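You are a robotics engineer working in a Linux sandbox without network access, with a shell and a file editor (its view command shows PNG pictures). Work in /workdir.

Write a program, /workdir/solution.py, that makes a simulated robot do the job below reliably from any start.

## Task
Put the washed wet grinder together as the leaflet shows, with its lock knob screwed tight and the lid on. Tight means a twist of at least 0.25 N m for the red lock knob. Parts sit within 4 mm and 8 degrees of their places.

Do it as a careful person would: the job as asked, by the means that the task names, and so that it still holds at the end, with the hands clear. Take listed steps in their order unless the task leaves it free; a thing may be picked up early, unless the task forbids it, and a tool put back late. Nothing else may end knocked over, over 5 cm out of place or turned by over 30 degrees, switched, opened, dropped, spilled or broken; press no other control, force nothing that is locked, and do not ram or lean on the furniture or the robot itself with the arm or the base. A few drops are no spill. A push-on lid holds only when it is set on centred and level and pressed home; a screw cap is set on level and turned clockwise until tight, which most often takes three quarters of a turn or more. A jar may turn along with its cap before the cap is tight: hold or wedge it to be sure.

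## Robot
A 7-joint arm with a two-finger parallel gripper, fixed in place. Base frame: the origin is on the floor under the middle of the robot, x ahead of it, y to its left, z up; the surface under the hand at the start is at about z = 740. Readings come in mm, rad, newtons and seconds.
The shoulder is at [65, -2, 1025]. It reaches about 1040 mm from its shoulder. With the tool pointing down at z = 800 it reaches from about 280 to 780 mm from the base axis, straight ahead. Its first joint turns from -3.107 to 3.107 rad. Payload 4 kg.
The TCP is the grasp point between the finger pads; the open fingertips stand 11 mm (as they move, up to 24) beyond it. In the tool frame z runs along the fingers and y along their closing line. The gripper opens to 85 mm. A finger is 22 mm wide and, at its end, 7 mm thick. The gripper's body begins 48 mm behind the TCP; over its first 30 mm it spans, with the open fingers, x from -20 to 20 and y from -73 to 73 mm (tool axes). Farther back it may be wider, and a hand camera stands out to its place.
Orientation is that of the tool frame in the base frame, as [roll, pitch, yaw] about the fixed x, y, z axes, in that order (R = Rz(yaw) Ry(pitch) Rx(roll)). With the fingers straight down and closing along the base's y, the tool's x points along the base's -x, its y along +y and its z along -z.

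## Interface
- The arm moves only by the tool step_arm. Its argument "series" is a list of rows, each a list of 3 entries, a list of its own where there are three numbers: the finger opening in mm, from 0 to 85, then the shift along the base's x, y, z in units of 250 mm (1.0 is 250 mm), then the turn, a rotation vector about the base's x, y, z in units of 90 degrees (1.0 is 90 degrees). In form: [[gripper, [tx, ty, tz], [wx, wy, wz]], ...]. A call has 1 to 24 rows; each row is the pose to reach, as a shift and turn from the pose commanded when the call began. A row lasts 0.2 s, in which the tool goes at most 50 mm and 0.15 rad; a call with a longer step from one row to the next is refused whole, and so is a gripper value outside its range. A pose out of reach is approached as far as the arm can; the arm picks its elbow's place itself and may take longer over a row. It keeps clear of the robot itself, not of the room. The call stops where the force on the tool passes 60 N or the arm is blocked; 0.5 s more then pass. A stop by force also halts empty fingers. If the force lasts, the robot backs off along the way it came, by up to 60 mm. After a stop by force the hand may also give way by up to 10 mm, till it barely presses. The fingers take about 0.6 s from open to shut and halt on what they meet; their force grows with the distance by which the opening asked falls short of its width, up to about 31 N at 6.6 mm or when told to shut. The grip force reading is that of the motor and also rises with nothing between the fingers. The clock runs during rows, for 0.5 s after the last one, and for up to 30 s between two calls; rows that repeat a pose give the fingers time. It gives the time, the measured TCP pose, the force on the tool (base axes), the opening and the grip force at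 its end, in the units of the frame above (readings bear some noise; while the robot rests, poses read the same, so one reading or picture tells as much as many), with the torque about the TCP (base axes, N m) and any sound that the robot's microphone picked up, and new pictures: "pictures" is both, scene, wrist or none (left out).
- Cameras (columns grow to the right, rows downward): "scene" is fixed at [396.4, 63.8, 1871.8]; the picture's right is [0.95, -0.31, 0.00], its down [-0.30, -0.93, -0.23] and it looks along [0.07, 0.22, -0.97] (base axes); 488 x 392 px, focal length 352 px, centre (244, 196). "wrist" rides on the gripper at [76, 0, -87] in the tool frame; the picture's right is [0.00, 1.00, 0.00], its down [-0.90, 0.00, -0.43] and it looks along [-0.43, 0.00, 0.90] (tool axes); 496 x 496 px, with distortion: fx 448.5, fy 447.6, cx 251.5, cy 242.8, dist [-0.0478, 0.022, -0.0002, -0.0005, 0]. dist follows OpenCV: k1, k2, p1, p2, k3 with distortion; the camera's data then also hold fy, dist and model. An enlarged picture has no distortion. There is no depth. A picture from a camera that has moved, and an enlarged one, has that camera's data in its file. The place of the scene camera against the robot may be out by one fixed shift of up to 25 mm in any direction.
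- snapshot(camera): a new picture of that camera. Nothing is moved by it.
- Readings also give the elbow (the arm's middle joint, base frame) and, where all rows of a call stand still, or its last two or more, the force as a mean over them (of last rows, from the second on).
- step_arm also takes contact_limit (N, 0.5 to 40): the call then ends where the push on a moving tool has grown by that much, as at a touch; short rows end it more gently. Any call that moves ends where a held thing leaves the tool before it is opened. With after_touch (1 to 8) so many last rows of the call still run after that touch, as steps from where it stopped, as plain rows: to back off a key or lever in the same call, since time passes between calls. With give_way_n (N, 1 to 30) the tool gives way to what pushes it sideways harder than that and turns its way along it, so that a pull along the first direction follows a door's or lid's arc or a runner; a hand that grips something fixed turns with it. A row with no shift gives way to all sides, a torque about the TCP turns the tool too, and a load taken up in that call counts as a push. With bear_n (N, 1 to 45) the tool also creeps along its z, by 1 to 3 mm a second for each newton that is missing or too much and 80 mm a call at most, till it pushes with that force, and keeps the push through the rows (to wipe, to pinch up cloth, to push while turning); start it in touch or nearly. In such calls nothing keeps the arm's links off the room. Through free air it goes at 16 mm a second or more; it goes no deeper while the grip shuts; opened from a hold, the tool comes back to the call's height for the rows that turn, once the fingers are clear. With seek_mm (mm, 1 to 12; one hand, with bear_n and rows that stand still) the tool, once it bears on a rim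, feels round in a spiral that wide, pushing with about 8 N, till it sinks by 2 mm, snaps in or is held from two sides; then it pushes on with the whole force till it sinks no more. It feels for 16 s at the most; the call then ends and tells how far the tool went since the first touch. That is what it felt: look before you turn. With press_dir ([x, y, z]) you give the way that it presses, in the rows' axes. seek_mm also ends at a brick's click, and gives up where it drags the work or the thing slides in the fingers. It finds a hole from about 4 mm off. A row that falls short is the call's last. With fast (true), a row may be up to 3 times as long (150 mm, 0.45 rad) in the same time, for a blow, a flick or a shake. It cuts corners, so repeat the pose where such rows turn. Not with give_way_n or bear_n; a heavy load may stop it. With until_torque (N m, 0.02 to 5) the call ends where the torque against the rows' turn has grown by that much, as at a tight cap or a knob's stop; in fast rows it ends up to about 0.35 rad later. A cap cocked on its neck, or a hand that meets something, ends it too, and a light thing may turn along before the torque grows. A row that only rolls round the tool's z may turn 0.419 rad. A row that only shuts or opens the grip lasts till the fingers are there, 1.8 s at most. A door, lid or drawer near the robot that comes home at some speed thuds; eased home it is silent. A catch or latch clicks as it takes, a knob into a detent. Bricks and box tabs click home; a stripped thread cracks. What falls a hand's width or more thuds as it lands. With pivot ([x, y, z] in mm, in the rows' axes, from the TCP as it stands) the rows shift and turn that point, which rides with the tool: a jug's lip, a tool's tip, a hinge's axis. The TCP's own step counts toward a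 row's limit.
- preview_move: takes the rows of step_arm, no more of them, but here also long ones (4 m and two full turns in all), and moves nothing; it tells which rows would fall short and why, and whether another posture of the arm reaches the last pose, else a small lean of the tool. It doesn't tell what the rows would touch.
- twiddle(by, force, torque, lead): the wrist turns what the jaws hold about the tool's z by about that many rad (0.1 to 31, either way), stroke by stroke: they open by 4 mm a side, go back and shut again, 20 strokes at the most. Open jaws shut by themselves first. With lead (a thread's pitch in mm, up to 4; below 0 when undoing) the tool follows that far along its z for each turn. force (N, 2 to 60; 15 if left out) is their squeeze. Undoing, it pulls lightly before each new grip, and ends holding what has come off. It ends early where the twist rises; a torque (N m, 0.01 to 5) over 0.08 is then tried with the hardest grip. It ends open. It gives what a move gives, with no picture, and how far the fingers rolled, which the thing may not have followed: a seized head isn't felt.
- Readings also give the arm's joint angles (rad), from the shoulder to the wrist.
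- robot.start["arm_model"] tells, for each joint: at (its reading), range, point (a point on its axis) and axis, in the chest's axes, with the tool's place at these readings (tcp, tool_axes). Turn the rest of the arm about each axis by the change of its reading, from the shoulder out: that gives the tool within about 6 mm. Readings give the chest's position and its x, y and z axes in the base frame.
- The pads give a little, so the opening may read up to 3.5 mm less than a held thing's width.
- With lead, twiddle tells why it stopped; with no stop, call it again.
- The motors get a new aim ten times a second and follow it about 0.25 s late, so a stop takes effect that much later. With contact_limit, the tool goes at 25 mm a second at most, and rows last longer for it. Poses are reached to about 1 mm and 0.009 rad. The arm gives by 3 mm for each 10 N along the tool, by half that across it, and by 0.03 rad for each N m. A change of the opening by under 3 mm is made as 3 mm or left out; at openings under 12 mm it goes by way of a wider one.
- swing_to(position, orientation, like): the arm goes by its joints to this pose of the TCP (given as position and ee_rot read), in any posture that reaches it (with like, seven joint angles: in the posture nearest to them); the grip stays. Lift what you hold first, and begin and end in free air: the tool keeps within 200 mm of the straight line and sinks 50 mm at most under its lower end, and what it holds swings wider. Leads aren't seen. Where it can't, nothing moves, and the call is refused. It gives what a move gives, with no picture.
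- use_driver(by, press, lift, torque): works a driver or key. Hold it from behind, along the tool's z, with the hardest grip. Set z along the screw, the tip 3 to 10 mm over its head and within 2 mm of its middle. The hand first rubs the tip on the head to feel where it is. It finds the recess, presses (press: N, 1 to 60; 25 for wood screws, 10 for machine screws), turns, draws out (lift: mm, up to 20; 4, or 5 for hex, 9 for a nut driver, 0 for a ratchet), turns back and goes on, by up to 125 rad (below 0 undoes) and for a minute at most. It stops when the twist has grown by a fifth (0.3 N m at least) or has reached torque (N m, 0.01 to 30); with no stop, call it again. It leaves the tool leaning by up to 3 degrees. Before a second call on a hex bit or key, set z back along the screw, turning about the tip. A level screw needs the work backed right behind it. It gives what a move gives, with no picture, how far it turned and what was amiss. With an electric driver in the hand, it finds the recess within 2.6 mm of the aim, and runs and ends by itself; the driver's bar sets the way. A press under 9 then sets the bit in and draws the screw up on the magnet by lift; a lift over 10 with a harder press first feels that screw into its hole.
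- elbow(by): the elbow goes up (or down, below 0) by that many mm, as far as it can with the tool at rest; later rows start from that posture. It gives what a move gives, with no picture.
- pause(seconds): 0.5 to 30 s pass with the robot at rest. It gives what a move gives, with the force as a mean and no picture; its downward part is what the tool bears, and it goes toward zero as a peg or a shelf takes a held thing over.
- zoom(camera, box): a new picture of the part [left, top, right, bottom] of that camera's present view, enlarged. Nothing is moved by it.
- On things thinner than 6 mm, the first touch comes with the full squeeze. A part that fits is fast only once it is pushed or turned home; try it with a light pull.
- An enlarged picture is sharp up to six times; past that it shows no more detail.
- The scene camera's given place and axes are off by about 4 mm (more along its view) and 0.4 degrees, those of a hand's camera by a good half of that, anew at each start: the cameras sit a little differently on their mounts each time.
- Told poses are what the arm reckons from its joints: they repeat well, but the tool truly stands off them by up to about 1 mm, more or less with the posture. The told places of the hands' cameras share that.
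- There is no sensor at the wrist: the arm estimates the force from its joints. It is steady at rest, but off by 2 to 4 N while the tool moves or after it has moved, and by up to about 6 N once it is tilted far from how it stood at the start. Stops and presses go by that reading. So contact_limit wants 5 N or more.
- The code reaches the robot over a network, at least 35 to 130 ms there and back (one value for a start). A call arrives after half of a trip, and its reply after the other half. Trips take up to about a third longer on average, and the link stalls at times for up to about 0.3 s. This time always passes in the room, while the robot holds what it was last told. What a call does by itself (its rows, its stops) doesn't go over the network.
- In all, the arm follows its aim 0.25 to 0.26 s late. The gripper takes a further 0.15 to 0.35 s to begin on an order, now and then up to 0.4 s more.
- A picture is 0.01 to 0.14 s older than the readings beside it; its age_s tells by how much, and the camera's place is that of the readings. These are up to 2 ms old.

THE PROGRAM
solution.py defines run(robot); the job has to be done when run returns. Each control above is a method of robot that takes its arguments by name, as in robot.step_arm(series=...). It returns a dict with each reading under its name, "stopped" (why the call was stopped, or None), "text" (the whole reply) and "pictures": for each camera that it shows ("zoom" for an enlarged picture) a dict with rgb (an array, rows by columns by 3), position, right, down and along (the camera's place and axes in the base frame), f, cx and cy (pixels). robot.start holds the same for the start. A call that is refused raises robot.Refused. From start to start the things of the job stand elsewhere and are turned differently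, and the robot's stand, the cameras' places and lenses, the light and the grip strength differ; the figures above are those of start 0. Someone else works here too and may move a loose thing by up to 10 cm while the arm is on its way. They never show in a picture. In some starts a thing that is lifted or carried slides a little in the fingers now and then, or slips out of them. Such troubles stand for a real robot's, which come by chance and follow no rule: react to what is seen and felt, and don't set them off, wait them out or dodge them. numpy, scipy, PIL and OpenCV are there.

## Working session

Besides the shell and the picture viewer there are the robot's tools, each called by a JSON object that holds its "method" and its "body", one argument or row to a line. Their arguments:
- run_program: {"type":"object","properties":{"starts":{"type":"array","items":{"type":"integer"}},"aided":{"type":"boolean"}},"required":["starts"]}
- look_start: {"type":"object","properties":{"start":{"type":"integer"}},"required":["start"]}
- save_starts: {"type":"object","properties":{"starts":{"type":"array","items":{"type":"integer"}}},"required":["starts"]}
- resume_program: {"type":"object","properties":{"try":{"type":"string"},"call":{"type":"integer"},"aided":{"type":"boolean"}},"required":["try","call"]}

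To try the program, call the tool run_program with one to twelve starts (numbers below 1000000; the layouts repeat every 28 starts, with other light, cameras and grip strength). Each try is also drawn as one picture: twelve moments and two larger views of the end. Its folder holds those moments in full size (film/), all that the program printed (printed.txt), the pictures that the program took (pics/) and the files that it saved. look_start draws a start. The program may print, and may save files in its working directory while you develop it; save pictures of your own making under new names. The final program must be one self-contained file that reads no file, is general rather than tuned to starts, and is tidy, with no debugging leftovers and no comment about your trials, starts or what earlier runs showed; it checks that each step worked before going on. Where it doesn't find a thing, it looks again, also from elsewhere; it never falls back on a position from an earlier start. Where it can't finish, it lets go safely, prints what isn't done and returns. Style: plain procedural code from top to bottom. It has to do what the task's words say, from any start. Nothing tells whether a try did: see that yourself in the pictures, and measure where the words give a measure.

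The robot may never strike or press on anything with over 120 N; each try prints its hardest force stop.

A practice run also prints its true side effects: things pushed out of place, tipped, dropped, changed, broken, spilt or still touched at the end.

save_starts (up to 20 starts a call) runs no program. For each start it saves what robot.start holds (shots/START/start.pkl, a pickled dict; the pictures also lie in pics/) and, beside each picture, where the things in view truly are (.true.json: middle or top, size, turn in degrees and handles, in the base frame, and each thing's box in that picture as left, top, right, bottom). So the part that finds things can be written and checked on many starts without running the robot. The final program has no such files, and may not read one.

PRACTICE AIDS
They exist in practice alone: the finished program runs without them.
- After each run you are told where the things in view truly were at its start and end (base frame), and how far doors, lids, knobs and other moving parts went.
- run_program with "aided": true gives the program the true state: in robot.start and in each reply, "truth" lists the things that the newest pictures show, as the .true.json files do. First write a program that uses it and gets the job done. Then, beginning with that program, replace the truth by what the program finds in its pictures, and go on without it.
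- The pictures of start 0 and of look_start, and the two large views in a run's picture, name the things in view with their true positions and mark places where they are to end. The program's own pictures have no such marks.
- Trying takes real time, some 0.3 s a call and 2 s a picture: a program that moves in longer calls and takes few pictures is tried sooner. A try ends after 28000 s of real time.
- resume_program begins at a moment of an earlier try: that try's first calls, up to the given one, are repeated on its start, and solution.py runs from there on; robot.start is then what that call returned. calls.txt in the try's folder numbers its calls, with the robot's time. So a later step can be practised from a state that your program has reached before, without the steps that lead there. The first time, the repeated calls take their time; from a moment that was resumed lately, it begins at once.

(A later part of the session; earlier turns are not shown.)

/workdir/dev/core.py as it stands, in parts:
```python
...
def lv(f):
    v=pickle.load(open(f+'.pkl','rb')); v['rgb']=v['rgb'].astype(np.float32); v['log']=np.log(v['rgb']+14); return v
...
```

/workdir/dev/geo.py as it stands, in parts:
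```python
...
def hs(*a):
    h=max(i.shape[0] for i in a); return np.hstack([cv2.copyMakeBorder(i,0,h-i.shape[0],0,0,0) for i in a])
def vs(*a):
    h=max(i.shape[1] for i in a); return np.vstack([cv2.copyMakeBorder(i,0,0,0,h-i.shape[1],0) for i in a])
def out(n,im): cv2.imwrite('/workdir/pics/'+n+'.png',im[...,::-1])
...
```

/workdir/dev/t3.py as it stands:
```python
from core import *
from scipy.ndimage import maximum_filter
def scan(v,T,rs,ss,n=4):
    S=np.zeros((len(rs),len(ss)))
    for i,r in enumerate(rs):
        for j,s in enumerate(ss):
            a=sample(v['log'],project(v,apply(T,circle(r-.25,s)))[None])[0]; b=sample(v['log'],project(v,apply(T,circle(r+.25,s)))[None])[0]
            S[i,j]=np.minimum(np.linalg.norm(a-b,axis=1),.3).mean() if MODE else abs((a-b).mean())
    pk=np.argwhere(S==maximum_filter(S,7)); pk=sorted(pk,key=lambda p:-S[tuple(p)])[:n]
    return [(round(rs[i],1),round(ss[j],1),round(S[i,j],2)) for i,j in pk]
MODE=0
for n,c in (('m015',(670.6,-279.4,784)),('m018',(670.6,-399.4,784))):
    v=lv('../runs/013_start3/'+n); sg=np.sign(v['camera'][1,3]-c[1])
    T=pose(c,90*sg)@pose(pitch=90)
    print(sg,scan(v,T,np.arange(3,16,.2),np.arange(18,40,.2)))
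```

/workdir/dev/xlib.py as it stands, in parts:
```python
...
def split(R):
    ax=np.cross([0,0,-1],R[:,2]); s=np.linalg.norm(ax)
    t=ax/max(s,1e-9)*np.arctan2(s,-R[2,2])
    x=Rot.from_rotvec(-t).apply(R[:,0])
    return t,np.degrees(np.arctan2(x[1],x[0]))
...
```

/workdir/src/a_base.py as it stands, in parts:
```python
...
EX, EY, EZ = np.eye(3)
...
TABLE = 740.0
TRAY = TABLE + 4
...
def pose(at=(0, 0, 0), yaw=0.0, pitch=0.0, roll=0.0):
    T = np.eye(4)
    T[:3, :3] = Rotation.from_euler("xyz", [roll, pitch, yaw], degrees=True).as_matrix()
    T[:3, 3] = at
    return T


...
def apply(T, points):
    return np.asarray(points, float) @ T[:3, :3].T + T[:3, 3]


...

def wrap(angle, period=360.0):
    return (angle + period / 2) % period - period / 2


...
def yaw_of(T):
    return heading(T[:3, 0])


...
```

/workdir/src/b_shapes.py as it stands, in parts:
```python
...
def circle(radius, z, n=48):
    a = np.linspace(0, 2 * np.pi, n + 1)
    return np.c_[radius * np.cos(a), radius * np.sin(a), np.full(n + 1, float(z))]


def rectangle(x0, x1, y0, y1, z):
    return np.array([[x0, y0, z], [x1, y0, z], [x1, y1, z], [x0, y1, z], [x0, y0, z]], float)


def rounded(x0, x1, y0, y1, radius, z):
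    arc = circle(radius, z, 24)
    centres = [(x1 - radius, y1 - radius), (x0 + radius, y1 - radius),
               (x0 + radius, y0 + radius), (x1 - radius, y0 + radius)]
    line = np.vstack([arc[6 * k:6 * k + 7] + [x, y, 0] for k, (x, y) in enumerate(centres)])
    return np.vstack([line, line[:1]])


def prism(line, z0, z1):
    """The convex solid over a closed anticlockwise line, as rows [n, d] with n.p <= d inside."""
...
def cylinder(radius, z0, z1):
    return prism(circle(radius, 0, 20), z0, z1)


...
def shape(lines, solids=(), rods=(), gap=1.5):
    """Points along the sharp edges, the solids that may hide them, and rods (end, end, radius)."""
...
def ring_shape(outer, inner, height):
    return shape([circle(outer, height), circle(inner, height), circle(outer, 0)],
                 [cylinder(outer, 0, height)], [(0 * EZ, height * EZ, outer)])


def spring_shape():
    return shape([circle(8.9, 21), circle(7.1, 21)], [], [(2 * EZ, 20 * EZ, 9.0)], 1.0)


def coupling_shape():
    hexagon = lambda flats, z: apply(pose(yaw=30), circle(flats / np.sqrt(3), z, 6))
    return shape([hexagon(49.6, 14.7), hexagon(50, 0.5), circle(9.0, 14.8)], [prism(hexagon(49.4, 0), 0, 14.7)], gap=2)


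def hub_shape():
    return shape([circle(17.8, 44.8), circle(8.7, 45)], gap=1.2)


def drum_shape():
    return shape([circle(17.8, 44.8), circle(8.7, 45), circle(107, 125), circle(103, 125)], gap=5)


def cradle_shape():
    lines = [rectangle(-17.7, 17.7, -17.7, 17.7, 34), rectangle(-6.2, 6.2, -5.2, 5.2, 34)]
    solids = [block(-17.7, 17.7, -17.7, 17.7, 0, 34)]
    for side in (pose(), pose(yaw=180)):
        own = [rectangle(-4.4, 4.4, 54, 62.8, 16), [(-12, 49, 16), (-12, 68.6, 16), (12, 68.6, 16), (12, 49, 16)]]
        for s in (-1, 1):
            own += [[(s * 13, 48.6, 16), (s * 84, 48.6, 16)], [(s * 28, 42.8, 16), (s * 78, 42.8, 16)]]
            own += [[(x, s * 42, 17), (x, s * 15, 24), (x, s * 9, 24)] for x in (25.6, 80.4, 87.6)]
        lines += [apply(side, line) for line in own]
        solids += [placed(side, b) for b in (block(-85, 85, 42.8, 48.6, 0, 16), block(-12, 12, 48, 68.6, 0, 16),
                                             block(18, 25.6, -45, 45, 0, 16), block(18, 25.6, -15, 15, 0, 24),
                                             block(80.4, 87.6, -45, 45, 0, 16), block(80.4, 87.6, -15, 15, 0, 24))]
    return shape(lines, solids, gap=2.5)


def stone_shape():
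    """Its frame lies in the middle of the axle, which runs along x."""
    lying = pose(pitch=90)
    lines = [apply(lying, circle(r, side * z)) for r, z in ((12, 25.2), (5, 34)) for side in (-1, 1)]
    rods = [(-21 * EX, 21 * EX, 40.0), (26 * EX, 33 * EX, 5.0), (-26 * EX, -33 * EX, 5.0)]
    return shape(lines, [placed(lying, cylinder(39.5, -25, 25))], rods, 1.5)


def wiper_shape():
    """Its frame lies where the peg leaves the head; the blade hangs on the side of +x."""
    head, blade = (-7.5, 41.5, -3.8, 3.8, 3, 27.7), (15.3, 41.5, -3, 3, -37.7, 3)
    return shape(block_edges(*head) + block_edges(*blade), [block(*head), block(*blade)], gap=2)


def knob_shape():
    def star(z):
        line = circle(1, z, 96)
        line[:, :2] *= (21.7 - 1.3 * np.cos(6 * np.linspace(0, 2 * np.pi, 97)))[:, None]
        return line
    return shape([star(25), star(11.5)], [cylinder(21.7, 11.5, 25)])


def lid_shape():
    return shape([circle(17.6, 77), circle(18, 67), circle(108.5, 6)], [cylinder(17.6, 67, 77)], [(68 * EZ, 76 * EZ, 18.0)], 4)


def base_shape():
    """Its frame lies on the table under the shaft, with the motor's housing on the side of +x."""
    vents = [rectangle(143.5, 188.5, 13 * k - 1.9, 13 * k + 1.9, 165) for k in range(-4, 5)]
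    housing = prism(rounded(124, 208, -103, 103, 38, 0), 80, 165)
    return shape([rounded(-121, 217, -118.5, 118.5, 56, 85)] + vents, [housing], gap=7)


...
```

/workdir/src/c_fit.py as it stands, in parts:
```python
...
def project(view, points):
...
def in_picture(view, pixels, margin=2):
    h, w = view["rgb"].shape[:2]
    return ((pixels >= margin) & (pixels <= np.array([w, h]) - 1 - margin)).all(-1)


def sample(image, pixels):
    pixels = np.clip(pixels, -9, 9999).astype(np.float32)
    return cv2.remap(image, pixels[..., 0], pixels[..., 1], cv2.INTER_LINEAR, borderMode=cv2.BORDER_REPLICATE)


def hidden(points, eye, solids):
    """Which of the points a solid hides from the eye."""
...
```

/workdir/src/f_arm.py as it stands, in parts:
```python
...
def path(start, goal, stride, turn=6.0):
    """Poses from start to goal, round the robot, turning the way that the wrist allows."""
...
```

{"method": "run_program", "body": {
  "starts": [6,7,16,18,20,28],
  "aided": true
}}

```text
start 6: the program ran to its end; ended at 96 s after 53 calls; force stops 0; side effects: none; picture: runs/015_start6/film.png
truly, at the start (base frame, mm): grinder base middle [299.0, 419.0, 859.0], turned -33.0 degrees; black drive coupling middle [438.0, 139.0, 751.0], turned -47.0 degrees; grinder drum middle [-18.0, 644.0, 806.0], turned -46.0 degrees; green washer middle [486.0, 87.0, 749.0], turned -47.0 degrees; roller cradle middle [708.0, 296.0, 761.0], turned -47.0 degrees; black sleeve middle [496.0, 200.0, 754.0], turned -47.0 degrees; brass collar middle [665.0, 64.0, 748.0], turned -47.0 degrees; clear drum lid middle [157.0, 813.0, 783.0], turned -46.0 degrees; roller stone middle [583.0, 255.0, 784.0], turned -47.0 degrees; orange wiper middle [545.0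, 54.0, 777.0], turned -47.0 degrees; roller stone middle [665.0, 167.0, 784.0], turned -47.0 degrees; orange wiper middle [593.0, 3.0, 777.0], turned -47.0 degrees; red lock knob middle [744.0, 141.0, 756.0], turned -47.0 degrees
truly, at the end (base frame, mm): grinder base middle [299.0, 419.0, 859.0], turned -33.0 degrees; black drive coupling middle [438.0, 139.0, 751.0], turned -47.0 degrees; grinder drum middle [-18.0, 644.0, 806.0], turned -46.0 degrees; green washer middle [486.0, 87.0, 749.0], turned -47.0 degrees; roller cradle middle [708.0, 296.0, 761.0], turned -47.0 degrees; black sleeve middle [496.0, 200.0, 754.0], turned -47.0 degrees; brass collar middle [665.0, 64.0, 748.0], turned -47.0 degrees; clear drum lid middle [157.0, 813.0, 783.0], turned -46.0 degrees; roller stone middle [583.0, 255.0, 784.0], turned -47.0 degrees; orange wiper middle [545.0, 54.0, 777.0], turned -47.0 degrees; roller stone middle [665.0, 167.0, 784.0], turned -47.0 degrees; orange wiper middle [593.0, 3.0, 777.0], turned -47.0 degrees; red lock knob middle [744.0, 141.0, 756.0], turned -47.0 degrees; blue tray middle [69.0, 729.0, 746.0], turned -46.0 degrees; grinder leaflet middle [554.0, 687.0, 873.0], turned -40.0 degrees

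start 7: the program ran to its end; ended at 98 s after 54 calls; force stops 0; side effects: none; picture: runs/015_start7/film.png
truly, at the start (base frame, mm): grinder base middle [406.0, -313.0, 859.0], turned -154.0 degrees; black drive coupling middle [125.0, -437.0, 751.0], turned -134.0 degrees; grinder drum middle [641.0, 24.0, 806.0], turned -134.0 degrees; green washer middle [77.0, -487.0, 749.0], turned -134.0 degrees; roller cradle middle [298.0, -698.0, 761.0], turned -134.0 degrees; black sleeve middle [190.0, -492.0, 754.0], turned -134.0 degrees; coil spring middle [145.0, -539.0, 755.0], turned -134.0 degrees; brass collar middle [63.0, -668.0, 748.0], turned -134.0 degrees; clear drum lid middle [816.0, -145.0, 783.0], turned -134.0 degrees; roller stone middle [249.0, -575.0, 784.0], turned -134.0 degrees; orange wiper middle [47.0, -549.0, 777.0], turned -134.0 degrees; roller stone middle [166.0, -662.0, 784.0], turned -134.0 degrees; orange wiper middle [-1.0, -599.0, 777.0], turned -134.0 degrees; red lock knob middle [144.0, -742.0, 756.0], turned -134.0 degrees
truly, at the end (base frame, mm): grinder base middle [406.0, -313.0, 859.0], turned -154.0 degrees; black drive coupling middle [125.0, -437.0, 751.0], turned -134.0 degrees; grinder drum middle [641.0, 24.0, 806.0], turned -134.0 degrees; green washer middle [77.0, -487.0, 749.0], turned -134.0 degrees; roller cradle middle [298.0, -698.0, 761.0], turned -134.0 degrees; black sleeve middle [190.0, -492.0, 754.0], turned -134.0 degrees; coil spring middle [145.0, -539.0, 755.0], turned -134.0 degrees; brass collar middle [63.0, -668.0, 748.0], turned -134.0 degrees; clear drum lid middle [816.0, -145.0, 783.0], turned -134.0 degrees; roller stone middle [249.0, -575.0, 784.0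], turned -134.0 degrees; orange wiper middle [47.0, -549.0, 777.0], turned -134.0 degrees; roller stone middle [166.0, -662.0, 784.0], turned -134.0 degrees; orange wiper middle [-1.0, -599.0, 777.0], turned -134.0 degrees; red lock knob middle [144.0, -742.0, 756.0], turned -134.0 degrees; blue tray middle [728.0, -60.0, 746.0], turned -134.0 degrees; grinder leaflet middle [695.0, -547.0, 873.0], turned -138.0 degrees

start 16: the program ran to its end; ended at 98 s after 54 calls; force stops 0; side effects: none; picture: runs/015_start16/film.png
truly, at the start (base frame, mm): grinder base middle [347.0, 485.0, 859.0], turned -49.0 degrees; black drive coupling middle [456.0, 159.0, 751.0], turned -45.0 degrees; grinder drum middle [41.0, 676.0, 806.0], turned -48.0 degrees; green washer middle [505.0, 109.0, 749.0], turned -45.0 degrees; roller cradle middle [722.0, 324.0, 761.0], turned -45.0 degrees; black sleeve middle [513.0, 222.0, 754.0], turned -45.0 degrees; brass collar middle [685.0, 91.0, 748.0], turned -45.0 degrees; clear drum lid middle [223.0, 839.0, 783.0], turned -48.0 degrees; roller stone middle [598.0, 279.0, 784.0], turned -45.0 degrees; orange wiper middle [566.0, 78.0, 777.0], turned -45.0 degrees; roller stone middle [683.0, 194.0, 784.0], turned -45.0 degrees; orange wiper middle [615.0, 28.0, 777.0], turned -45.0 degrees; red lock knob middle [762.0, 170.0, 756.0], turned -45.0 degrees
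truly, at the end (base frame, mm): grinder base middle [347.0, 485.0, 859.0], turned -49.0 degrees; black drive coupling middle [456.0, 159.0, 751.0], turned -45.0 degrees; grinder drum middle [41.0, 676.0, 806.0], turned -48.0 degrees; green washer middle [505.0, 109.0, 749.0], turned -45.0 degrees; roller cradle middle [722.0, 324.0, 761.0], turned -45.0 degrees; black sleeve middle [513.0, 222.0, 754.0], turned -45.0 degrees; brass collar middle [685.0, 91.0, 748.0], turned -45.0 degrees; clear drum lid middle [223.0, 839.0, 783.0], turned -48.0 degrees; roller stone middle [598.0, 279.0, 784.0], turned -45.0 degrees; orange wiper middle [566.0, 78.0, 777.0], turned -45.0 degrees; roller stone middle [683.0, 194.0, 784.0], turned -45.0 degrees; orange wiper middle [615.0, 28.0, 777.0], turned -45.0 degrees; red lock knob middle [762.0, 170.0, 756.0], turned -45.0 degrees; blue tray middle [132.0, 757.0, 746.0], turned -48.0 degrees

start 18: the program ran to its end; ended at 96 s after 54 calls; force stops 0; side effects: none; picture: runs/015_start18/film.png
truly, at the start (base frame, mm): grinder base middle [405.0, 485.0, 859.0], turned -27.0 degrees; black drive coupling middle [501.0, 189.0, 751.0], turned -43.0 degrees; grinder drum middle [55.0, 709.0, 806.0], turned -48.0 degrees; green washer middle [552.0, 140.0, 749.0], turned -43.0 degrees; roller cradle middle [762.0, 362.0, 761.0], turned -43.0 degrees; black sleeve middle [556.0, 254.0, 754.0], turned -43.0 degrees; coil spring middle [603.0, 209.0, 755.0], turned -43.0 degrees; brass collar middle [733.0, 128.0, 748.0], turned -43.0 degrees; clear drum lid middle [235.0, 873.0, 783.0], turned -48.0 degrees; roller stone middle [640.0, 313.0, 784.0], turned -43.0 degrees; orange wiper middle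 [614.0, 111.0, 777.0], turned -43.0 degrees; roller stone middle [727.0, 231.0, 784.0], turned -43.0 degrees; orange wiper middle [665.0, 63.0, 777.0], turned -43.0 degrees; red lock knob middle [807.0, 209.0, 756.0], turned -43.0 degrees
truly, at the end (base frame, mm): grinder base middle [405.0, 485.0, 859.0], turned -27.0 degrees; black drive coupling middle [501.0, 189.0, 751.0], turned -43.0 degrees; grinder drum middle [55.0, 709.0, 806.0], turned -48.0 degrees; green washer middle [552.0, 140.0, 749.0], turned -43.0 degrees; roller cradle middle [762.0, 362.0, 761.0], turned -43.0 degrees; black sleeve middle [556.0, 254.0, 754.0], turned -43.0 degrees; coil spring middle [603.0, 209.0, 755.0], turned -43.0 degrees; brass collar middle [733.0, 128.0, 748.0], turned -43.0 degrees; clear drum lid middle [235.0, 873.0, 783.0], turned -48.0 degrees; roller stone middle [640.0, 313.0, 784.0], turned -43.0 degrees; orange wiper middle [614.0, 111.0, 777.0], turned -43.0 degrees; roller stone middle [727.0, 231.0, 784.0], turned -43.0 degrees; orange wiper middle [665.0, 63.0, 777.0], turned -43.0 degrees; red lock knob middle [807.0, 209.0, 756.0], turned -43.0 degrees; blue tray middle [145.0, 791.0, 746.0], turned -48.0 degrees

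start 20: the program ran to its end; ended at 99 s after 55 calls; force stops 0; side effects: none; picture: runs/015_start20/film.png
truly, at the start (base frame, mm): grinder base middle [533.0, 63.0, 859.0], turned -77.0 degrees; black drive coupling middle [448.0, -221.0, 751.0], turned -89.0 degrees; grinder drum middle [477.0, 446.0, 806.0], turned -91.0 degrees; green washer middle [449.0, -291.0, 749.0], turned -89.0 degrees; roller cradle middle [754.0, -284.0, 761.0], turned -89.0 degrees; black sleeve middle [532.0, -214.0, 754.0], turned -89.0 degrees; coil spring middle [534.0, -279.0, 755.0], turned -89.0 degrees; brass collar middle [567.0, -428.0, 748.0], turned -89.0 degrees; clear drum lid middle [721.0, 444.0, 783.0], turned -91.0 degrees; roller stone middle [633.0, -231.0, 784.0], turned -89.0 degrees; orange wiper middle [472.0, -355.0, 777.0], turned -89.0 degrees; roller stone middle [636.0, -351.0, 784.0], turned -89.0 degrees; orange wiper middle [473.0, -425.0, 777.0], turned -89.0 degrees; red lock knob middle [677.0, -424.0, 756.0], turned -89.0 degrees; blue tray middle [615.0, -317.0, 762.0], turned -89.0 degrees
truly, at the end (base frame, mm): grinder base middle [533.0, 63.0, 859.0], turned -77.0 degrees; black drive coupling middle [448.0, -221.0, 751.0], turned -89.0 degrees; grinder drum middle [477.0, 446.0, 806.0], turned -91.0 degrees; green washer middle [449.0, -291.0, 749.0], turned -89.0 degrees; roller cradle middle [754.0, -284.0, 761.0], turned -89.0 degrees; black sleeve middle [532.0, -214.0, 754.0], turned -89.0 degrees; coil spring middle [534.0, -279.0, 755.0], turned -89.0 degrees; brass collar middle [567.0, -428.0, 748.0], turned -89.0 degrees; clear drum lid middle [721.0, 444.0, 783.0], turned -91.0 degrees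; roller stone middle [633.0, -231.0, 784.0], turned -89.0 degrees; orange wiper middle [472.0, -355.0, 777.0], turned -89.0 degrees; roller stone middle [636.0, -351.0, 784.0], turned -89.0 degrees; orange wiper middle [473.0, -425.0, 777.0], turned -89.0 degrees; red lock knob middle [677.0, -424.0, 756.0], turned -89.0 degrees; blue tray middle [599.0, 445.0, 746.0], turned -91.0 degrees; grinder leaflet middle [975.0, 107.0, 873.0], turned -90.0 degrees

start 28: the program ran to its end; ended at 93 s after 54 calls; force stops 0; side effects: none; picture: runs/015_start28/film.png
truly, at the start (base frame, mm): grinder base middle [424.0, 435.0, 859.0], turned -57.0 degrees; black drive coupling middle [495.0, 120.0, 751.0], turned -45.0 degrees; grinder drum middle [98.0, 655.0, 806.0], turned -45.0 degrees; green washer middle [544.0, 71.0, 749.0], turned -45.0 degrees; roller cradle middle [760.0, 286.0, 761.0], turned -45.0 degrees; black sleeve middle [552.0, 184.0, 754.0], turned -45.0 degrees; coil spring middle [598.0, 138.0, 755.0], turned -45.0 degrees; brass collar middle [725.0, 53.0, 748.0], turned -45.0 degrees; clear drum lid middle [270.0, 828.0, 783.0], turned -45.0 degrees; roller stone middle [637.0, 241.0, 784.0], turned -45.0 degrees; orange wiper middle [605.0, 40.0, 777.0], turned -45.0 degrees; roller stone middle [722.0, 156.0, 784.0], turned -45.0 degrees; orange wiper middle [655.0, -10.0, 777.0], turned -45.0 degrees; red lock knob middle [801.0, 132.0, 756.0], turned -45.0 degrees; blue tray middle [682.0, 166.0, 762.0], turned -45.0 degrees
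truly, at the end (base frame, mm): grinder base middle [424.0, 435.0, 859.0], turned -57.0 degrees; black drive coupling middle [495.0, 120.0, 751.0], turned -45.0 degrees; grinder drum middle [98.0, 655.0, 806.0], turned -45.0 degrees; green washer middle [544.0, 71.0, 749.0], turned -45.0 degrees; roller cradle middle [760.0, 286.0, 761.0], turned -45.0 degrees; black sleeve middle [552.0, 184.0, 754.0], turned -45.0 degrees; brass collar middle [725.0, 53.0, 748.0], turned -45.0 degrees; clear drum lid middle [270.0, 828.0, 783.0], turned -45.0 degrees; roller stone middle [637.0, 241.0, 784.0], turned -45.0 degrees; orange wiper middle [605.0, 40.0, 777.0], turned -45.0 degrees; roller stone middle [722.0, 156.0, 784.0], turned -45.0 degrees; orange wiper middle [655.0, -10.0, 777.0], turned -45.0 degrees; red lock knob middle [801.0, 132.0, 756.0], turned -45.0 degrees; blue tray middle [184.0, 742.0, 746.0], turned -45.0 degrees; grinder leaflet middle [670.0, 718.0, 873.0], turned -43.0 degrees
```

```bash
cd /workdir; ls runs | tail -6; grep -h False runs/01[5-9]*/log.txt runs/020*/log.txt | cut -c1-150 | head; for n in coupling cradle stone wiper sleeve spring collar knob lid drum; do echo $n $(grep -h "^$n" runs/01[5-9]*/log.txt runs/020*/log.txt | awk '{print $4"/"$6"/"$8}'); done
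```

```text
015_start16
015_start18
015_start20
015_start28
015_start6
015_start7
coupling 21/31/21 21/31/28 21/-39/-84 21/39/50 21/32/44 21/-30/-80
cradle 20/23/9 20/23/18 20/28/6 20/27/24 20/22/16 20/33/8
stone 0/-72/-77 0/-62/-65 0/-71/-71 0/-62/-62 0/-67/-81 0/-58/-67 0/-68/-64 0/-58/-56 0/-73/-69 0/-62/-59 0/-62/-80 0/-53/-65
wiper 0/37/20 0/43/28 0/36/25 0/42/32 0/43/14 0/48/24 0/41/36 0/47/42 0/37/30 0/43/37 0/48/18 0/53/27
sleeve 0/0/-15 0/0/-8 0/0/-27 0/0/-3 0/0/-6 0/0/-30
spring 10/0/-17 10/0/-10 10/0/-30 10/0/-2 10/0/-5 10/0/-33
collar 8/0/-12 8/0/-5 8/0/-19 8/0/-1 8/0/-3 8/0/-22
knob 2/1/-2 11/1/-0 6/6/-1 7/5/5 0/1/0 6/10/3
lid 27/0/-3 33/0/-3 17/0/-7 27/0/-1 21/0/-1 12/0/-7
drum 19/0/-23 19/0/-16 19/0/-37 19/0/-16 19/0/-20 19/0/-41grep: runs/020*/log.txt: No such file or directory
grep: runs/020*/log.txt: No such file or directory
grep: runs/020*/log.txt: No such file or directory
grep: runs/020*/log.txt: No such file or directory
grep: runs/020*/log.txt: No such file or directory
grep: runs/020*/log.txt: No such file or directory
grep: runs/020*/log.txt: No such file or directory
grep: runs/020*/log.txt: No such file or directory
grep: runs/020*/log.txt: No such file or directory
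grep: runs/020*/log.txt: No such file or directory
grep: runs/020*/log.txt: No such file or directory
```

```bash
cd /workdir && grep fan runs/015_start7/log.txt | cut -c1-130; python3 - <<'E'
import sys; sys.path.insert(0,'dev')
from core import *
L=lambda s,n: cv2.resize(lv('runs/015_start%d/%s'%(s,n))['rgb'].astype(np.uint8),(330,330),interpolation=cv2.INTER_AREA)
out('a',vs(hs(L(6,'fan0'),L(18,'fan2'),L(7,'fan5'),L(16,'base0')),hs(L(28,'spring0'),L(16,'lid0'),L(20,'drum0'),L(18,'collar0'))))
E
```

```text
fan 100 True [-32.2, 538.1, 1235.9] [0.866, 0.386, -1.375, 1.248, 0.618, 1.236, -0.396]
fan 65 True [294.1, 495.2, 1236.7] [0.26, 0.363, -1.326, 1.248, 0.569, 1.21, -0.367]
fan 30 True [535.1, 273.8, 1236.8] [-0.304, 0.323, -1.223, 1.248, 0.506, 1.187, -0.337]
fan -5 True [605.9, -47.6, 1237.1] [-0.869, 0.284, -1.105, 1.244, 0.412, 1.168, -0.272]
fan -40 True [480.4, -351.8, 1236.3] [-1.375, 0.237, -0.92, 1.251, 0.319, 1.143, -0.215]
fan -75 True [203.3, -527.8, 1236.5] [-1.864, 0.204, -0.724, 1.248, 0.218, 1.14, -0.145]
fan -110 True [-124.5, -515.1, 1236.8] [-2.299, 0.171, -0.487, 1.258, 0.138, 1.124, -0.101]
```

View /workdir/pics/a.png

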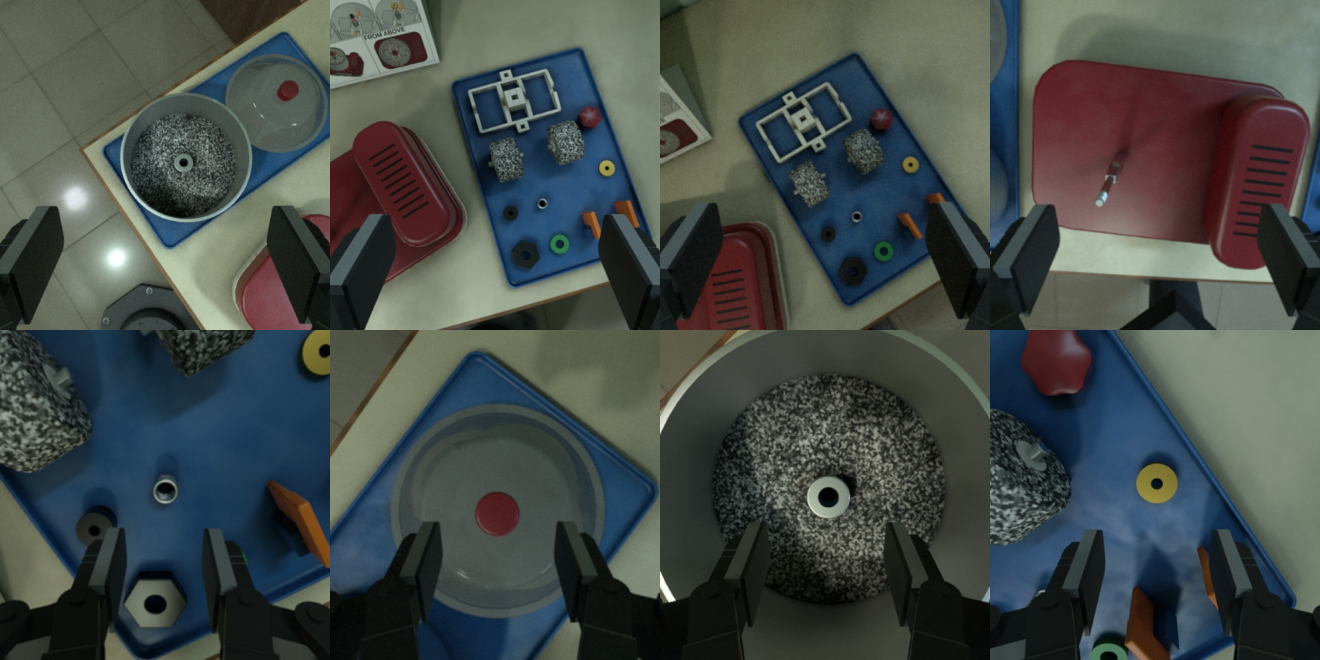

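```bash
cd /workdir && cat > dev/data.py <<'E'
from core import *
TN={'coupling':'coupling','drum':'grinder drum','washer':'washer','cradle':'cradle','stone':'stone','wiper':'wiper','sleeve':'sleeve','spring':'spring','collar':'collar','knob':'knob','lid':'lid','base':'base'}
def tpose(x,name):
    T=pose((x['centre'][0],x['centre'][1],x['foot_top_z'][0]),x['yaw'])
    if name=='stone': T[2,3]=x['centre'][2]
    if name=='wiper': T=T@pose((0,-17,38),90)
    if name=='base': T=T@pose((-48,0,0))
    return T
def load_run(d):
    V={os.path.basename(f)[:-4]:lv(f[:-4]) for f in sorted(glob.glob(d+'/*.pkl'))}
    seen={}
    for v in V.values():
        for x in v.get('truth',[]): seen[x['name'],tuple(x['centre'][:2])]=x
    return V,{n:[tpose(x,n) for x in seen.values() if TN[n] in x['name']] for n in TN}
RUNS=sorted(glob.glob('/workdir/runs/015_*'))
E
cat > dev/t5.py <<'E'
from data import *
P={'coupling':circle(17,15),'washer':circle(13,10),'sleeve':circle(10,20),'spring':circle(8,22),'collar':circle(10,9),'knob':circle(12,25),'lid':circle(10,77),'lid/dome':circle(60,40),'drum':circle(45,25),'drum/hub':circle(13,45),'cradle':rectangle(-12,12,-12,12,34),'stone':circle(12,39),'wiper':np.array([[x,0,27] for x in (0,15,30)]),'base':circle(70,85),'spring/tray':circle(28,0),'base/table':np.array([[x,-150,0] for x in (0,50,100)])}
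S={k:[] for k in P}
for d in RUNS:
    V,W=load_run(d)
    for v in V.values():
        for k,p in P.items():
            for T in W[k.split('/')[0]]:
                X=apply(T,p); u=project(v,X)
                if in_picture(v,u).all() and not hidden(X,v['camera'][:3,3],v['hiders']).any() and np.linalg.norm(u.mean(0)-250)<200:
                    c=sample(v['log'],u[None])[0]; S[k].append(np.median(np.c_[c[:,0]-c[:,1],c[:,2]-c[:,1],c[:,1]],0))
for k,s in S.items(): print('%-12s'%k,len(s),*[np.percentile(np.array(s)[:,i],[4,50,96]) for i in range(3)])
exec(open('t3.py').read().split('MODE=0')[0]); MODE=1
for d in RUNS[:3]:
    V,W=load_run(d); T=W['lid'][0]
    for n in ('lid0','fan1'): print(str(scan(V[n],T,np.arange(98,112,.4),np.arange(-2,24,.5),2)).replace('np.float64',''),end=' ')
    print()
E
cd dev; python3 t5.py | sed 's/[()]//g'
```

```text
coupling     17 [-0.19 -0.12 -0.08] [-0.13 -0.05  0.04] [3.51 3.82 5.06]
washer       26 [-0.88 -0.78 -0.62] [-0.58 -0.48 -0.39] [4.66 4.82 5.23]
sleeve       26 [-0.22 -0.13 -0.07] [-0.12 -0.02  0.08] [3.6  4.12 4.75]
spring       31 [-0.2  -0.15 -0.1 ] [-0.05  0.    0.07] [4.44 4.79 5.32]
collar       14 [0.01 0.05 0.11] [-0.82 -0.64 -0.56] [4.82 5.07 5.41]
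knob         15 [0.37 0.57 0.71] [0.   0.07 0.14] [3.61 4.11 4.45]
lid          15 [0.69 0.78 0.91] [-0.06 -0.04  0.04] [3.54 3.8  4.13]
lid/dome     4 [-0.06 -0.05 -0.04] [-0.15 -0.14 -0.13] [4.36 4.43 4.51]
drum         11 [-0.11 -0.09 -0.04] [-0.12 -0.04 -0.02] [4.35 4.47 4.73]
drum/hub     13 [-0.15 -0.11 -0.04] [-0.12 -0.09 -0.02] [4.66 5.04 5.25]
cradle       13 [-0.16 -0.09 -0.07] [-0.11 -0.06  0.01] [5.12 5.21 5.51]
stone        31 [-0.16 -0.12 -0.07] [-0.08 -0.02  0.05] [4.46 4.69 5.12]
wiper        43 [0.35 0.41 0.46] [-0.8  -0.63 -0.49] [4.53 4.76 5.13]
base         17 [0.53 0.71 0.83] [-0.06 -0.    0.09] [3.62 3.89 4.23]
spring/tray  30 [-0.6  -0.52 -0.31] [0.23 0.32 0.41] [4.33 4.52 4.98]
base/table   15 [-0.07 -0.    0.62] [-0.27 -0.16 -0.01] [3.94 4.84 5.13]
[104.4, 23.5, 0.12, 98.0, 17.5, 0.09] [111.2, 4.0, 0.09, 111.2, 23.0, 0.05] 
[105.6, 20.0, 0.1, 104.4, 23.5, 0.1] [109.6, 14.5, 0.12, 106.0, 1.5, 0.07] 
[111.6, 4.5, 0.09, 103.2, 1.0, 0.09] [110.0, 10.5, 0.03, 106.4, 20.0, 0.02] 
```

```bash
cd /workdir && python3 - <<'E'
s=open('src/b_shapes.py').read()
s=s.replace('''[circle(8.9, 21), circle(7.1, 21)], [], [''','''[circle(8.9, 21), circle(7.1, 21)], [cylinder(8.8, 0, 21)], [''')
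s=s.replace('''    return shape([circle(17.8, 44.8), circle(8.7, 45)], gap=1.2)''','''    """The drum's hub; its granite floor stands for the drum as a whole."""
    return shape([circle(17.8, 44.8), circle(8.7, 45)], [cylinder(76, 24, 25)], gap=1.2)''')
a=s.index('def drum_shape'); b=s.index('def cradle_shape'); s=s[:a]+s[b:]
a=s.index('def lid_shape'); b=s.index('def base_shape')
s=s[:a]+'''def lid_shape():
    """The clear lid is known by its red handle."""
    return shape([circle(17.7, 77), circle(18, 67)], [cylinder(17.7, 67, 77)], [(68 * EZ, 76 * EZ, 18.0)])


'''+s[b:]
s=s.replace('''    housing = prism(rounded(124, 208, -103, 103, 38, 0), 80, 165)
    return shape([rounded(-121, 217, -118.5, 118.5, 56, 85)] + vents, [housing], gap=7)''','''    top = rounded(-121, 217, -118.5, 118.5, 56, 85)
    return shape([top] + vents, [prism(top, 25, 85), prism(rounded(124, 208, -103, 103, 38, 0), 80, 165)], gap=7)''')
open('src/b_shapes.py','w').write(s)
E
cat > src/d_parts.py <<'E'
# ---------------------------------------------------------------- the parts

def kind(form, colour, radius, level, period=0, count=1, **grip_place):
    """level: the height of what is seen of it; period: the turn after which it looks the same (0 if round)."""
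    grip_place = dict(dict(lean=0, clear=2.0, ahead=0.0, spare=16, hover=32, yaws=None), **grip_place)
    return dict(form=form, colour=colour, radius=radius, level=level, period=period, count=count, **grip_place)


PARTS = {
    "base": kind(base_shape(), "red", 250, 80, 360),
    "coupling": kind(coupling_shape(), "grey", 29, 10, 60, width=50, lean=21, yaws=np.arange(6) * 60 + 90),
    "drum": kind(hub_shape(), "speckled", 76, 25, width=35.5, lean=19, clear=27.0, ahead=2.5, hover=40),
    "washer": kind(ring_shape(18, 8.7, 10), "green", 18, 7, width=35.5, lean=20, clear=1.5),
    "cradle": kind(cradle_shape(), "grey", 100, 14, 180, width=54, lean=20, clear=3.0, ahead=18.0, hover=50, yaws=[90, 270]),
    "stone": kind(stone_shape(), "speckled", 48, 0, 180, 2, width=80, clear=-4.5, hover=60),
    "wiper": kind(wiper_shape(), "orange", 45, 10, 360, 2, width=8, clear=9.0, ahead=-8.0, spare=22, yaws=[0]),
    "sleeve": kind(ring_shape(15, 4.7, 20), "grey", 15, 12, width=29.5, clear=5.0),
    "spring": kind(spring_shape(), "grey", 9, 12, width=19, lean=10, clear=4.0),
    "collar": kind(ring_shape(16, 4.7, 9), "brass", 16, 6, width=31.5, lean=8, clear=1.5, ahead=-2.0),
    "knob": kind(knob_shape(), "red", 23, 19, 60, width=43.5, clear=9.0, yaws=np.arange(6) * 60),
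    "lid": kind(lid_shape(), "red", 18, 73, width=35, clear=62.0, ahead=-5.0),
}
RESTING = dict.fromkeys(PARTS, TRAY) | dict(base=TABLE, stone=TRAY + 40, wiper=TRAY + 38)
HUES = dict(grey=(-0.09, -0.08), blue=(-0.52, 0.32), green=(-0.78, -0.48),
            brass=(0.05, -0.64), orange=(0.41, -0.63), red=(0.65, 0.02))


E
cat > src/e_find.py <<'E'
# ---------------------------------------------------------------- finding parts by colour and outline

def colour_map(view, colour):
    """How well each pixel agrees with the colour, from 0 to 1."""
    if "colours" not in view:
        green = view["log"][..., 1]
        hue = view["log"][..., ::2] - green[..., None]
        odds = np.exp(-np.stack([((hue - h) ** 2).sum(2) for h in HUES.values()]) / (2 * 0.14 ** 2)) + 1e-30
        view["colours"] = dict(zip(HUES, (odds / odds.sum(0)).astype(np.float32)))
        grain = cv2.GaussianBlur(np.abs(green - cv2.GaussianBlur(green, (0, 0), 3)), (0, 0), 1)
        view["colours"]["speckled"] = view["colours"]["grey"] * np.clip(cv2.medianBlur(grain, 5) / 0.05 - 0.4, 0, 1)
    return view["colours"][colour]


def square(centre, cells, cell):
    """A level grid of points round the centre."""
    x, y = np.meshgrid(*[np.arange(-cells, cells + 1) * cell] * 2)
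    return centre + np.stack([x, y, 0 * x], -1)


def unhidden(view):
    """The pixels that the hand doesn't cover."""
    if "free" not in view:
        h, w = view["rgb"].shape[:2]
        pixels = np.stack(np.meshgrid(np.linspace(0, w - 1, 100), np.linspace(0, h - 1, 100)), -1).reshape(-1, 2)
        far = apply(view["camera"], 300 * np.c_[(pixels - view["centre"]) / view["focal"], np.ones(len(pixels))])
        covered = hidden(far, view["camera"][:3, 3], view["hiders"]).reshape(100, 100).astype(np.float32)
        view["free"] = 1 - cv2.resize(cv2.dilate(covered, np.ones((3, 3))), (w, h))
    return view["free"]


def from_above(view, colour, points):
    """The colour's map at a grid of points, and where the view shows them."""
    pixels = project(view, points)
    shown = (sample(unhidden(view), pixels) * in_picture(view, pixels, 0)).astype(np.float32)
    return sample(colour_map(view, colour), pixels) * shown, shown


def silhouette(part, yaw, eye, cells, cell):
    """The part's patch on its level as seen from the eye, which is given from the patch's middle, and a rim round it."""
    points = square(np.zeros(3), cells, cell).reshape(-1, 3)
    own = pose(part["level"] * EZ, -yaw)
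    patch = hidden(apply(own, points + (points - eye) * 90 / eye[2]), apply(own, eye), part["form"]["solids"])
    patch = patch.reshape(2 * cells + 1, -1).astype(np.float32)
    return patch, cv2.dilate(patch, cv2.getStructuringElement(cv2.MORPH_ELLIPSE, (7, 7))) - patch


def matches(part, views, centre, span, count, slanted):
    """The best places within the span of the centre, each as (score, pose).

    The score is the colour's share in the part's patch less its share in the rim.
    """
    cell = np.clip(part["radius"] / 22, 1.2, 6)
    cells = int((part["radius"] + 22 * slanted) / cell) + 4
    middle = centre + part["level"] * EZ
    grid = square(middle, cells + int(span / cell), cell)
    maps = [(view["camera"][:3, 3] - middle, from_above(view, part["colour"], grid)) for view in views]
    maps = [(eye if slanted else 1e4 * EZ, seen) for eye, seen in maps if seen[1].mean() > 0.03]
    if not maps:
        return []
    yaws = np.arange(0, part["period"], 6.0) if part["period"] else [0.0]
    scores = []
    for yaw in yaws:
        sums = 0
        for eye, seen in maps:
            sums = sums + np.array([[cv2.matchTemplate(m, k / k.sum(), cv2.TM_CCORR) for m in seen]
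                                    for k in silhouette(part, yaw, eye, cells, cell)])
        scores.append((sums[0, 0] / (sums[0, 1] + 0.1)) - (sums[1, 0] + 0.05) / (sums[1, 1] + 0.05))
    best, turn = np.max(scores, 0), np.argmax(scores, 0)
    places, found = grid[cells:-cells, cells:-cells] - part["level"] * EZ, []
    for _ in range(count):
        k = np.unravel_index(best.argmax(), best.shape)
        found.append((float(best[k]), pose(places[k], yaws[turn[k]])))
        best[np.linalg.norm(places - places[k], axis=2) < max(25, part["radius"])] = -1
    return found


def share_round(views, colour, T, radius):
    """The colour's share of the ground round a place."""
    grid = square(T[:3, 3] * [1, 1, 0] + TRAY * EZ, 12, radius / 12)
    seen = np.sum([from_above(view, colour, grid) for view in views], axis=(0, 2, 3))
    return seen[0] / (seen[1] + 1)


def candidates(name, views, centre, span):
    """Where the part may be, as (score, pose), the likeliest first."""
    part, found = PARTS[name], []
    for view in views:
        for score, T in matches(part, [view], np.r_[centre[:2], RESTING[name] if len(centre) < 3 else centre[2]], span, 3, False):
            if score > 0.12 and all(np.linalg.norm(T[:3, 3] - other[:3, 3]) > 12 for _, other in found):
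                found += matches(part, views, T[:3, 3], 8 + part["radius"] / 2, 1, True)
    if name == "lid":
        found = [(score - share_round(views, "blue", T, 55), T) for score, T in found]
    return sorted(found, key=lambda c: -c[0])


E
cat > dev/t6.py <<'E'
from data import *
import time
def err(n,T,W):
    t=min(W[n],key=lambda t:np.linalg.norm(t[:2,3]-T[:2,3])); p=PARTS[n]['period']
    return np.linalg.norm(t[:2,3]-T[:2,3]), wrap(yaw_of(T)-yaw_of(t),p) if p else 0
res={n:[] for n in PARTS}; t0=time.time()
for d in RUNS:
    V,W=load_run(d); fan=[V['fan%d'%k] for k in range(7)]
    for n in PARTS:
        c=candidates(n,fan,np.array([350,0]),950)
        lim=110 if n=='base' else 40
        good=[x for x in c if err(n,x[1],W)[0]<lim]; bad=[x for x in c if err(n,x[1],W)[0]>=lim]
        res[n].append('%.2f(%.0f,%.0f)/%.2f'%(good[0][0],*err(n,good[0][1],W),bad[0][0] if bad else 0) if good else 'none')
    if len(sys.argv)>1: break
for n in res: print('%-9s'%n,*res[n])
print(time.time()-t0)
E
cd dev; timeout 500 python3 t6.py 1
```

```text
base      0.79(2,1)/0.00
coupling  0.62(3,-3)/0.31
drum      none
washer    0.63(1,0)/0.00
cradle    0.64(1,-3)/0.24
stone     0.76(2,-3)/0.41
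wiper     0.46(2,3)/0.41
sleeve    0.56(2,0)/0.49
spring    none
collar    0.70(2,0)/0.29
knob      0.58(3,-9)/0.37
lid       0.62(3,0)/0.36
99.29502391815186
```

```bash
cd /workdir && python3 - <<'E'
s=open('src/e_find.py').read()
a=s.index('def candidates')
s=s[:a]+'''def candidates(name, views, height=None):
    """Where the views may show the part, as (score, pose), the likeliest first."""
    part, rough, found = PARTS[name], [], []
    height = RESTING[name] if height is None else height
    for view in views:
        eye, along = view["camera"][:3, 3], view["camera"][:3, 2]
        distance = (height - eye[2]) / along[2]
        rough += matches(part, [view], eye + distance * along, 0.65 * distance, 4)
    for score, T in sorted(rough, key=lambda c: -c[0]):
        if score > 0.1 and len(found) < 4 + part["count"] and all(apart(T, other) > max(20, part["radius"]) for _, other in found):
            found += matches(part, views, T[:3, 3], 8 + part["radius"] / 2, 1, T)
    if name == "lid":
        found = [(score - share_round(views, "blue", T, 55), T) for score, T in found]
    return sorted(found, key=lambda c: -c[0])


'''
s=s.replace('def matches(part, views, centre, span, count, slanted):','def matches(part, views, centre, span, count, near=None):')
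s=s.replace('''    The score is the colour's share in the part's patch less its share in the rim.
    """
    cell = np.clip(part["radius"] / 22, 1.2, 6)
''','''    The score is the colour's share in the part's patch less its share in the rim. Near a known pose
    the patch is drawn as each camera sees it, otherwise as from straight above.
    """
    slanted = near is not None
    cell = np.clip(part["radius"] / 22, 1.2, 6) if slanted else np.clip(part["radius"] / 18, 1.6, 10)
''')
s=s.replace('''    scores = []
    for yaw in yaws:''','''    if slanted and part["radius"] > 90 and part["period"]:
        yaws = yaw_of(near) + np.add.outer(np.arange(0, part["period"], 180), np.arange(-9, 10, 3.0)).ravel()
    scores = []
    for yaw in yaws:''')
s=s.replace('''maps = [(eye if slanted else 1e4 * EZ, seen) for eye, seen in maps if seen[1].mean() > 0.03]''','''maps = [(eye if slanted else 1e4 * EZ, seen) for eye, seen in maps if seen[1].mean() > 0.1]''')
open('src/e_find.py','w').write(s)
s=open('src/a_base.py').read()
s=s.replace('''def wrap(''','''def apart(A, B):
    return np.linalg.norm(A[:2, 3] - B[:2, 3])


def wrap(''')
open('src/a_base.py','w').write(s)
E
sed -i 's/cylinder(76, 24, 25)/cylinder(102, 24, 25)/' src/b_shapes.py; sed -i 's/"speckled", 76, 25/"speckled", 103, 25/' src/d_parts.py
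sed -i 's/candidates(n,fan,np.array(\[350,0\]),950)/candidates(n,fan)/' dev/t6.py; cd dev; timeout 550 python3 t6.py
```

```text
base      0.77(1,1)/0.00 0.76(5,0)/0.50 0.76(98,179)/0.00 0.79(2,-0)/0.00 0.76(6,0)/0.00 0.79(2,1)/0.16
coupling  0.62(4,-3)/0.31 0.65(2,1)/0.31 0.73(2,-1)/0.38 0.72(2,3)/0.31 0.67(2,-1)/0.33 0.72(2,2)/0.28
drum      0.48(5,0)/0.32 0.51(8,0)/0.30 0.56(7,0)/0.26 0.56(8,0)/0.31 0.40(11,0)/0.26 0.39(13,0)/0.31
washer    0.64(2,0)/0.00 0.64(2,0)/0.00 0.57(2,0)/0.00 0.57(2,0)/0.00 0.67(1,0)/0.00 0.61(2,0)/0.32
cradle    0.65(2,0)/0.24 0.67(3,-2)/0.24 0.73(3,-1)/0.29 0.65(3,0)/0.23 0.71(4,-1)/0.25 0.66(4,-1)/0.25
stone     0.77(2,3)/0.42 0.75(2,1)/0.43 0.80(2,-1)/0.38 0.75(2,-3)/0.37 0.78(3,5)/0.31 0.72(3,2)/0.37
wiper     0.46(1,3)/0.41 0.63(2,1)/0.44 0.70(1,-1)/0.51 0.65(4,-3)/0.50 0.56(34,179)/0.42 0.60(2,2)/0.24
sleeve    0.56(1,0)/0.48 0.69(2,0)/0.45 0.68(2,0)/0.51 0.68(3,0)/0.45 0.66(2,0)/0.51 0.72(2,0)/0.37
spring    0.51(3,0)/0.46 0.52(2,0)/0.43 0.57(1,0)/0.40 0.56(3,0)/0.39 0.49(2,0)/0.51 none
collar    0.70(2,0)/0.28 0.76(2,0)/0.29 0.71(2,0)/0.39 0.75(3,0)/0.27 0.70(2,0)/0.32 0.77(3,0)/0.27
knob      0.58(2,-9)/0.37 0.70(2,-17)/0.41 0.58(1,-19)/0.73 0.62(3,-3)/0.55 0.60(2,-13)/0.36 0.63(1,20)/0.72
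lid       0.62(3,0)/0.36 0.52(4,0)/0.42 0.60(2,0)/0.44 0.59(2,0)/0.42 0.64(1,0)/0.29 0.65(2,0)/0.44
95.62080025672913
```

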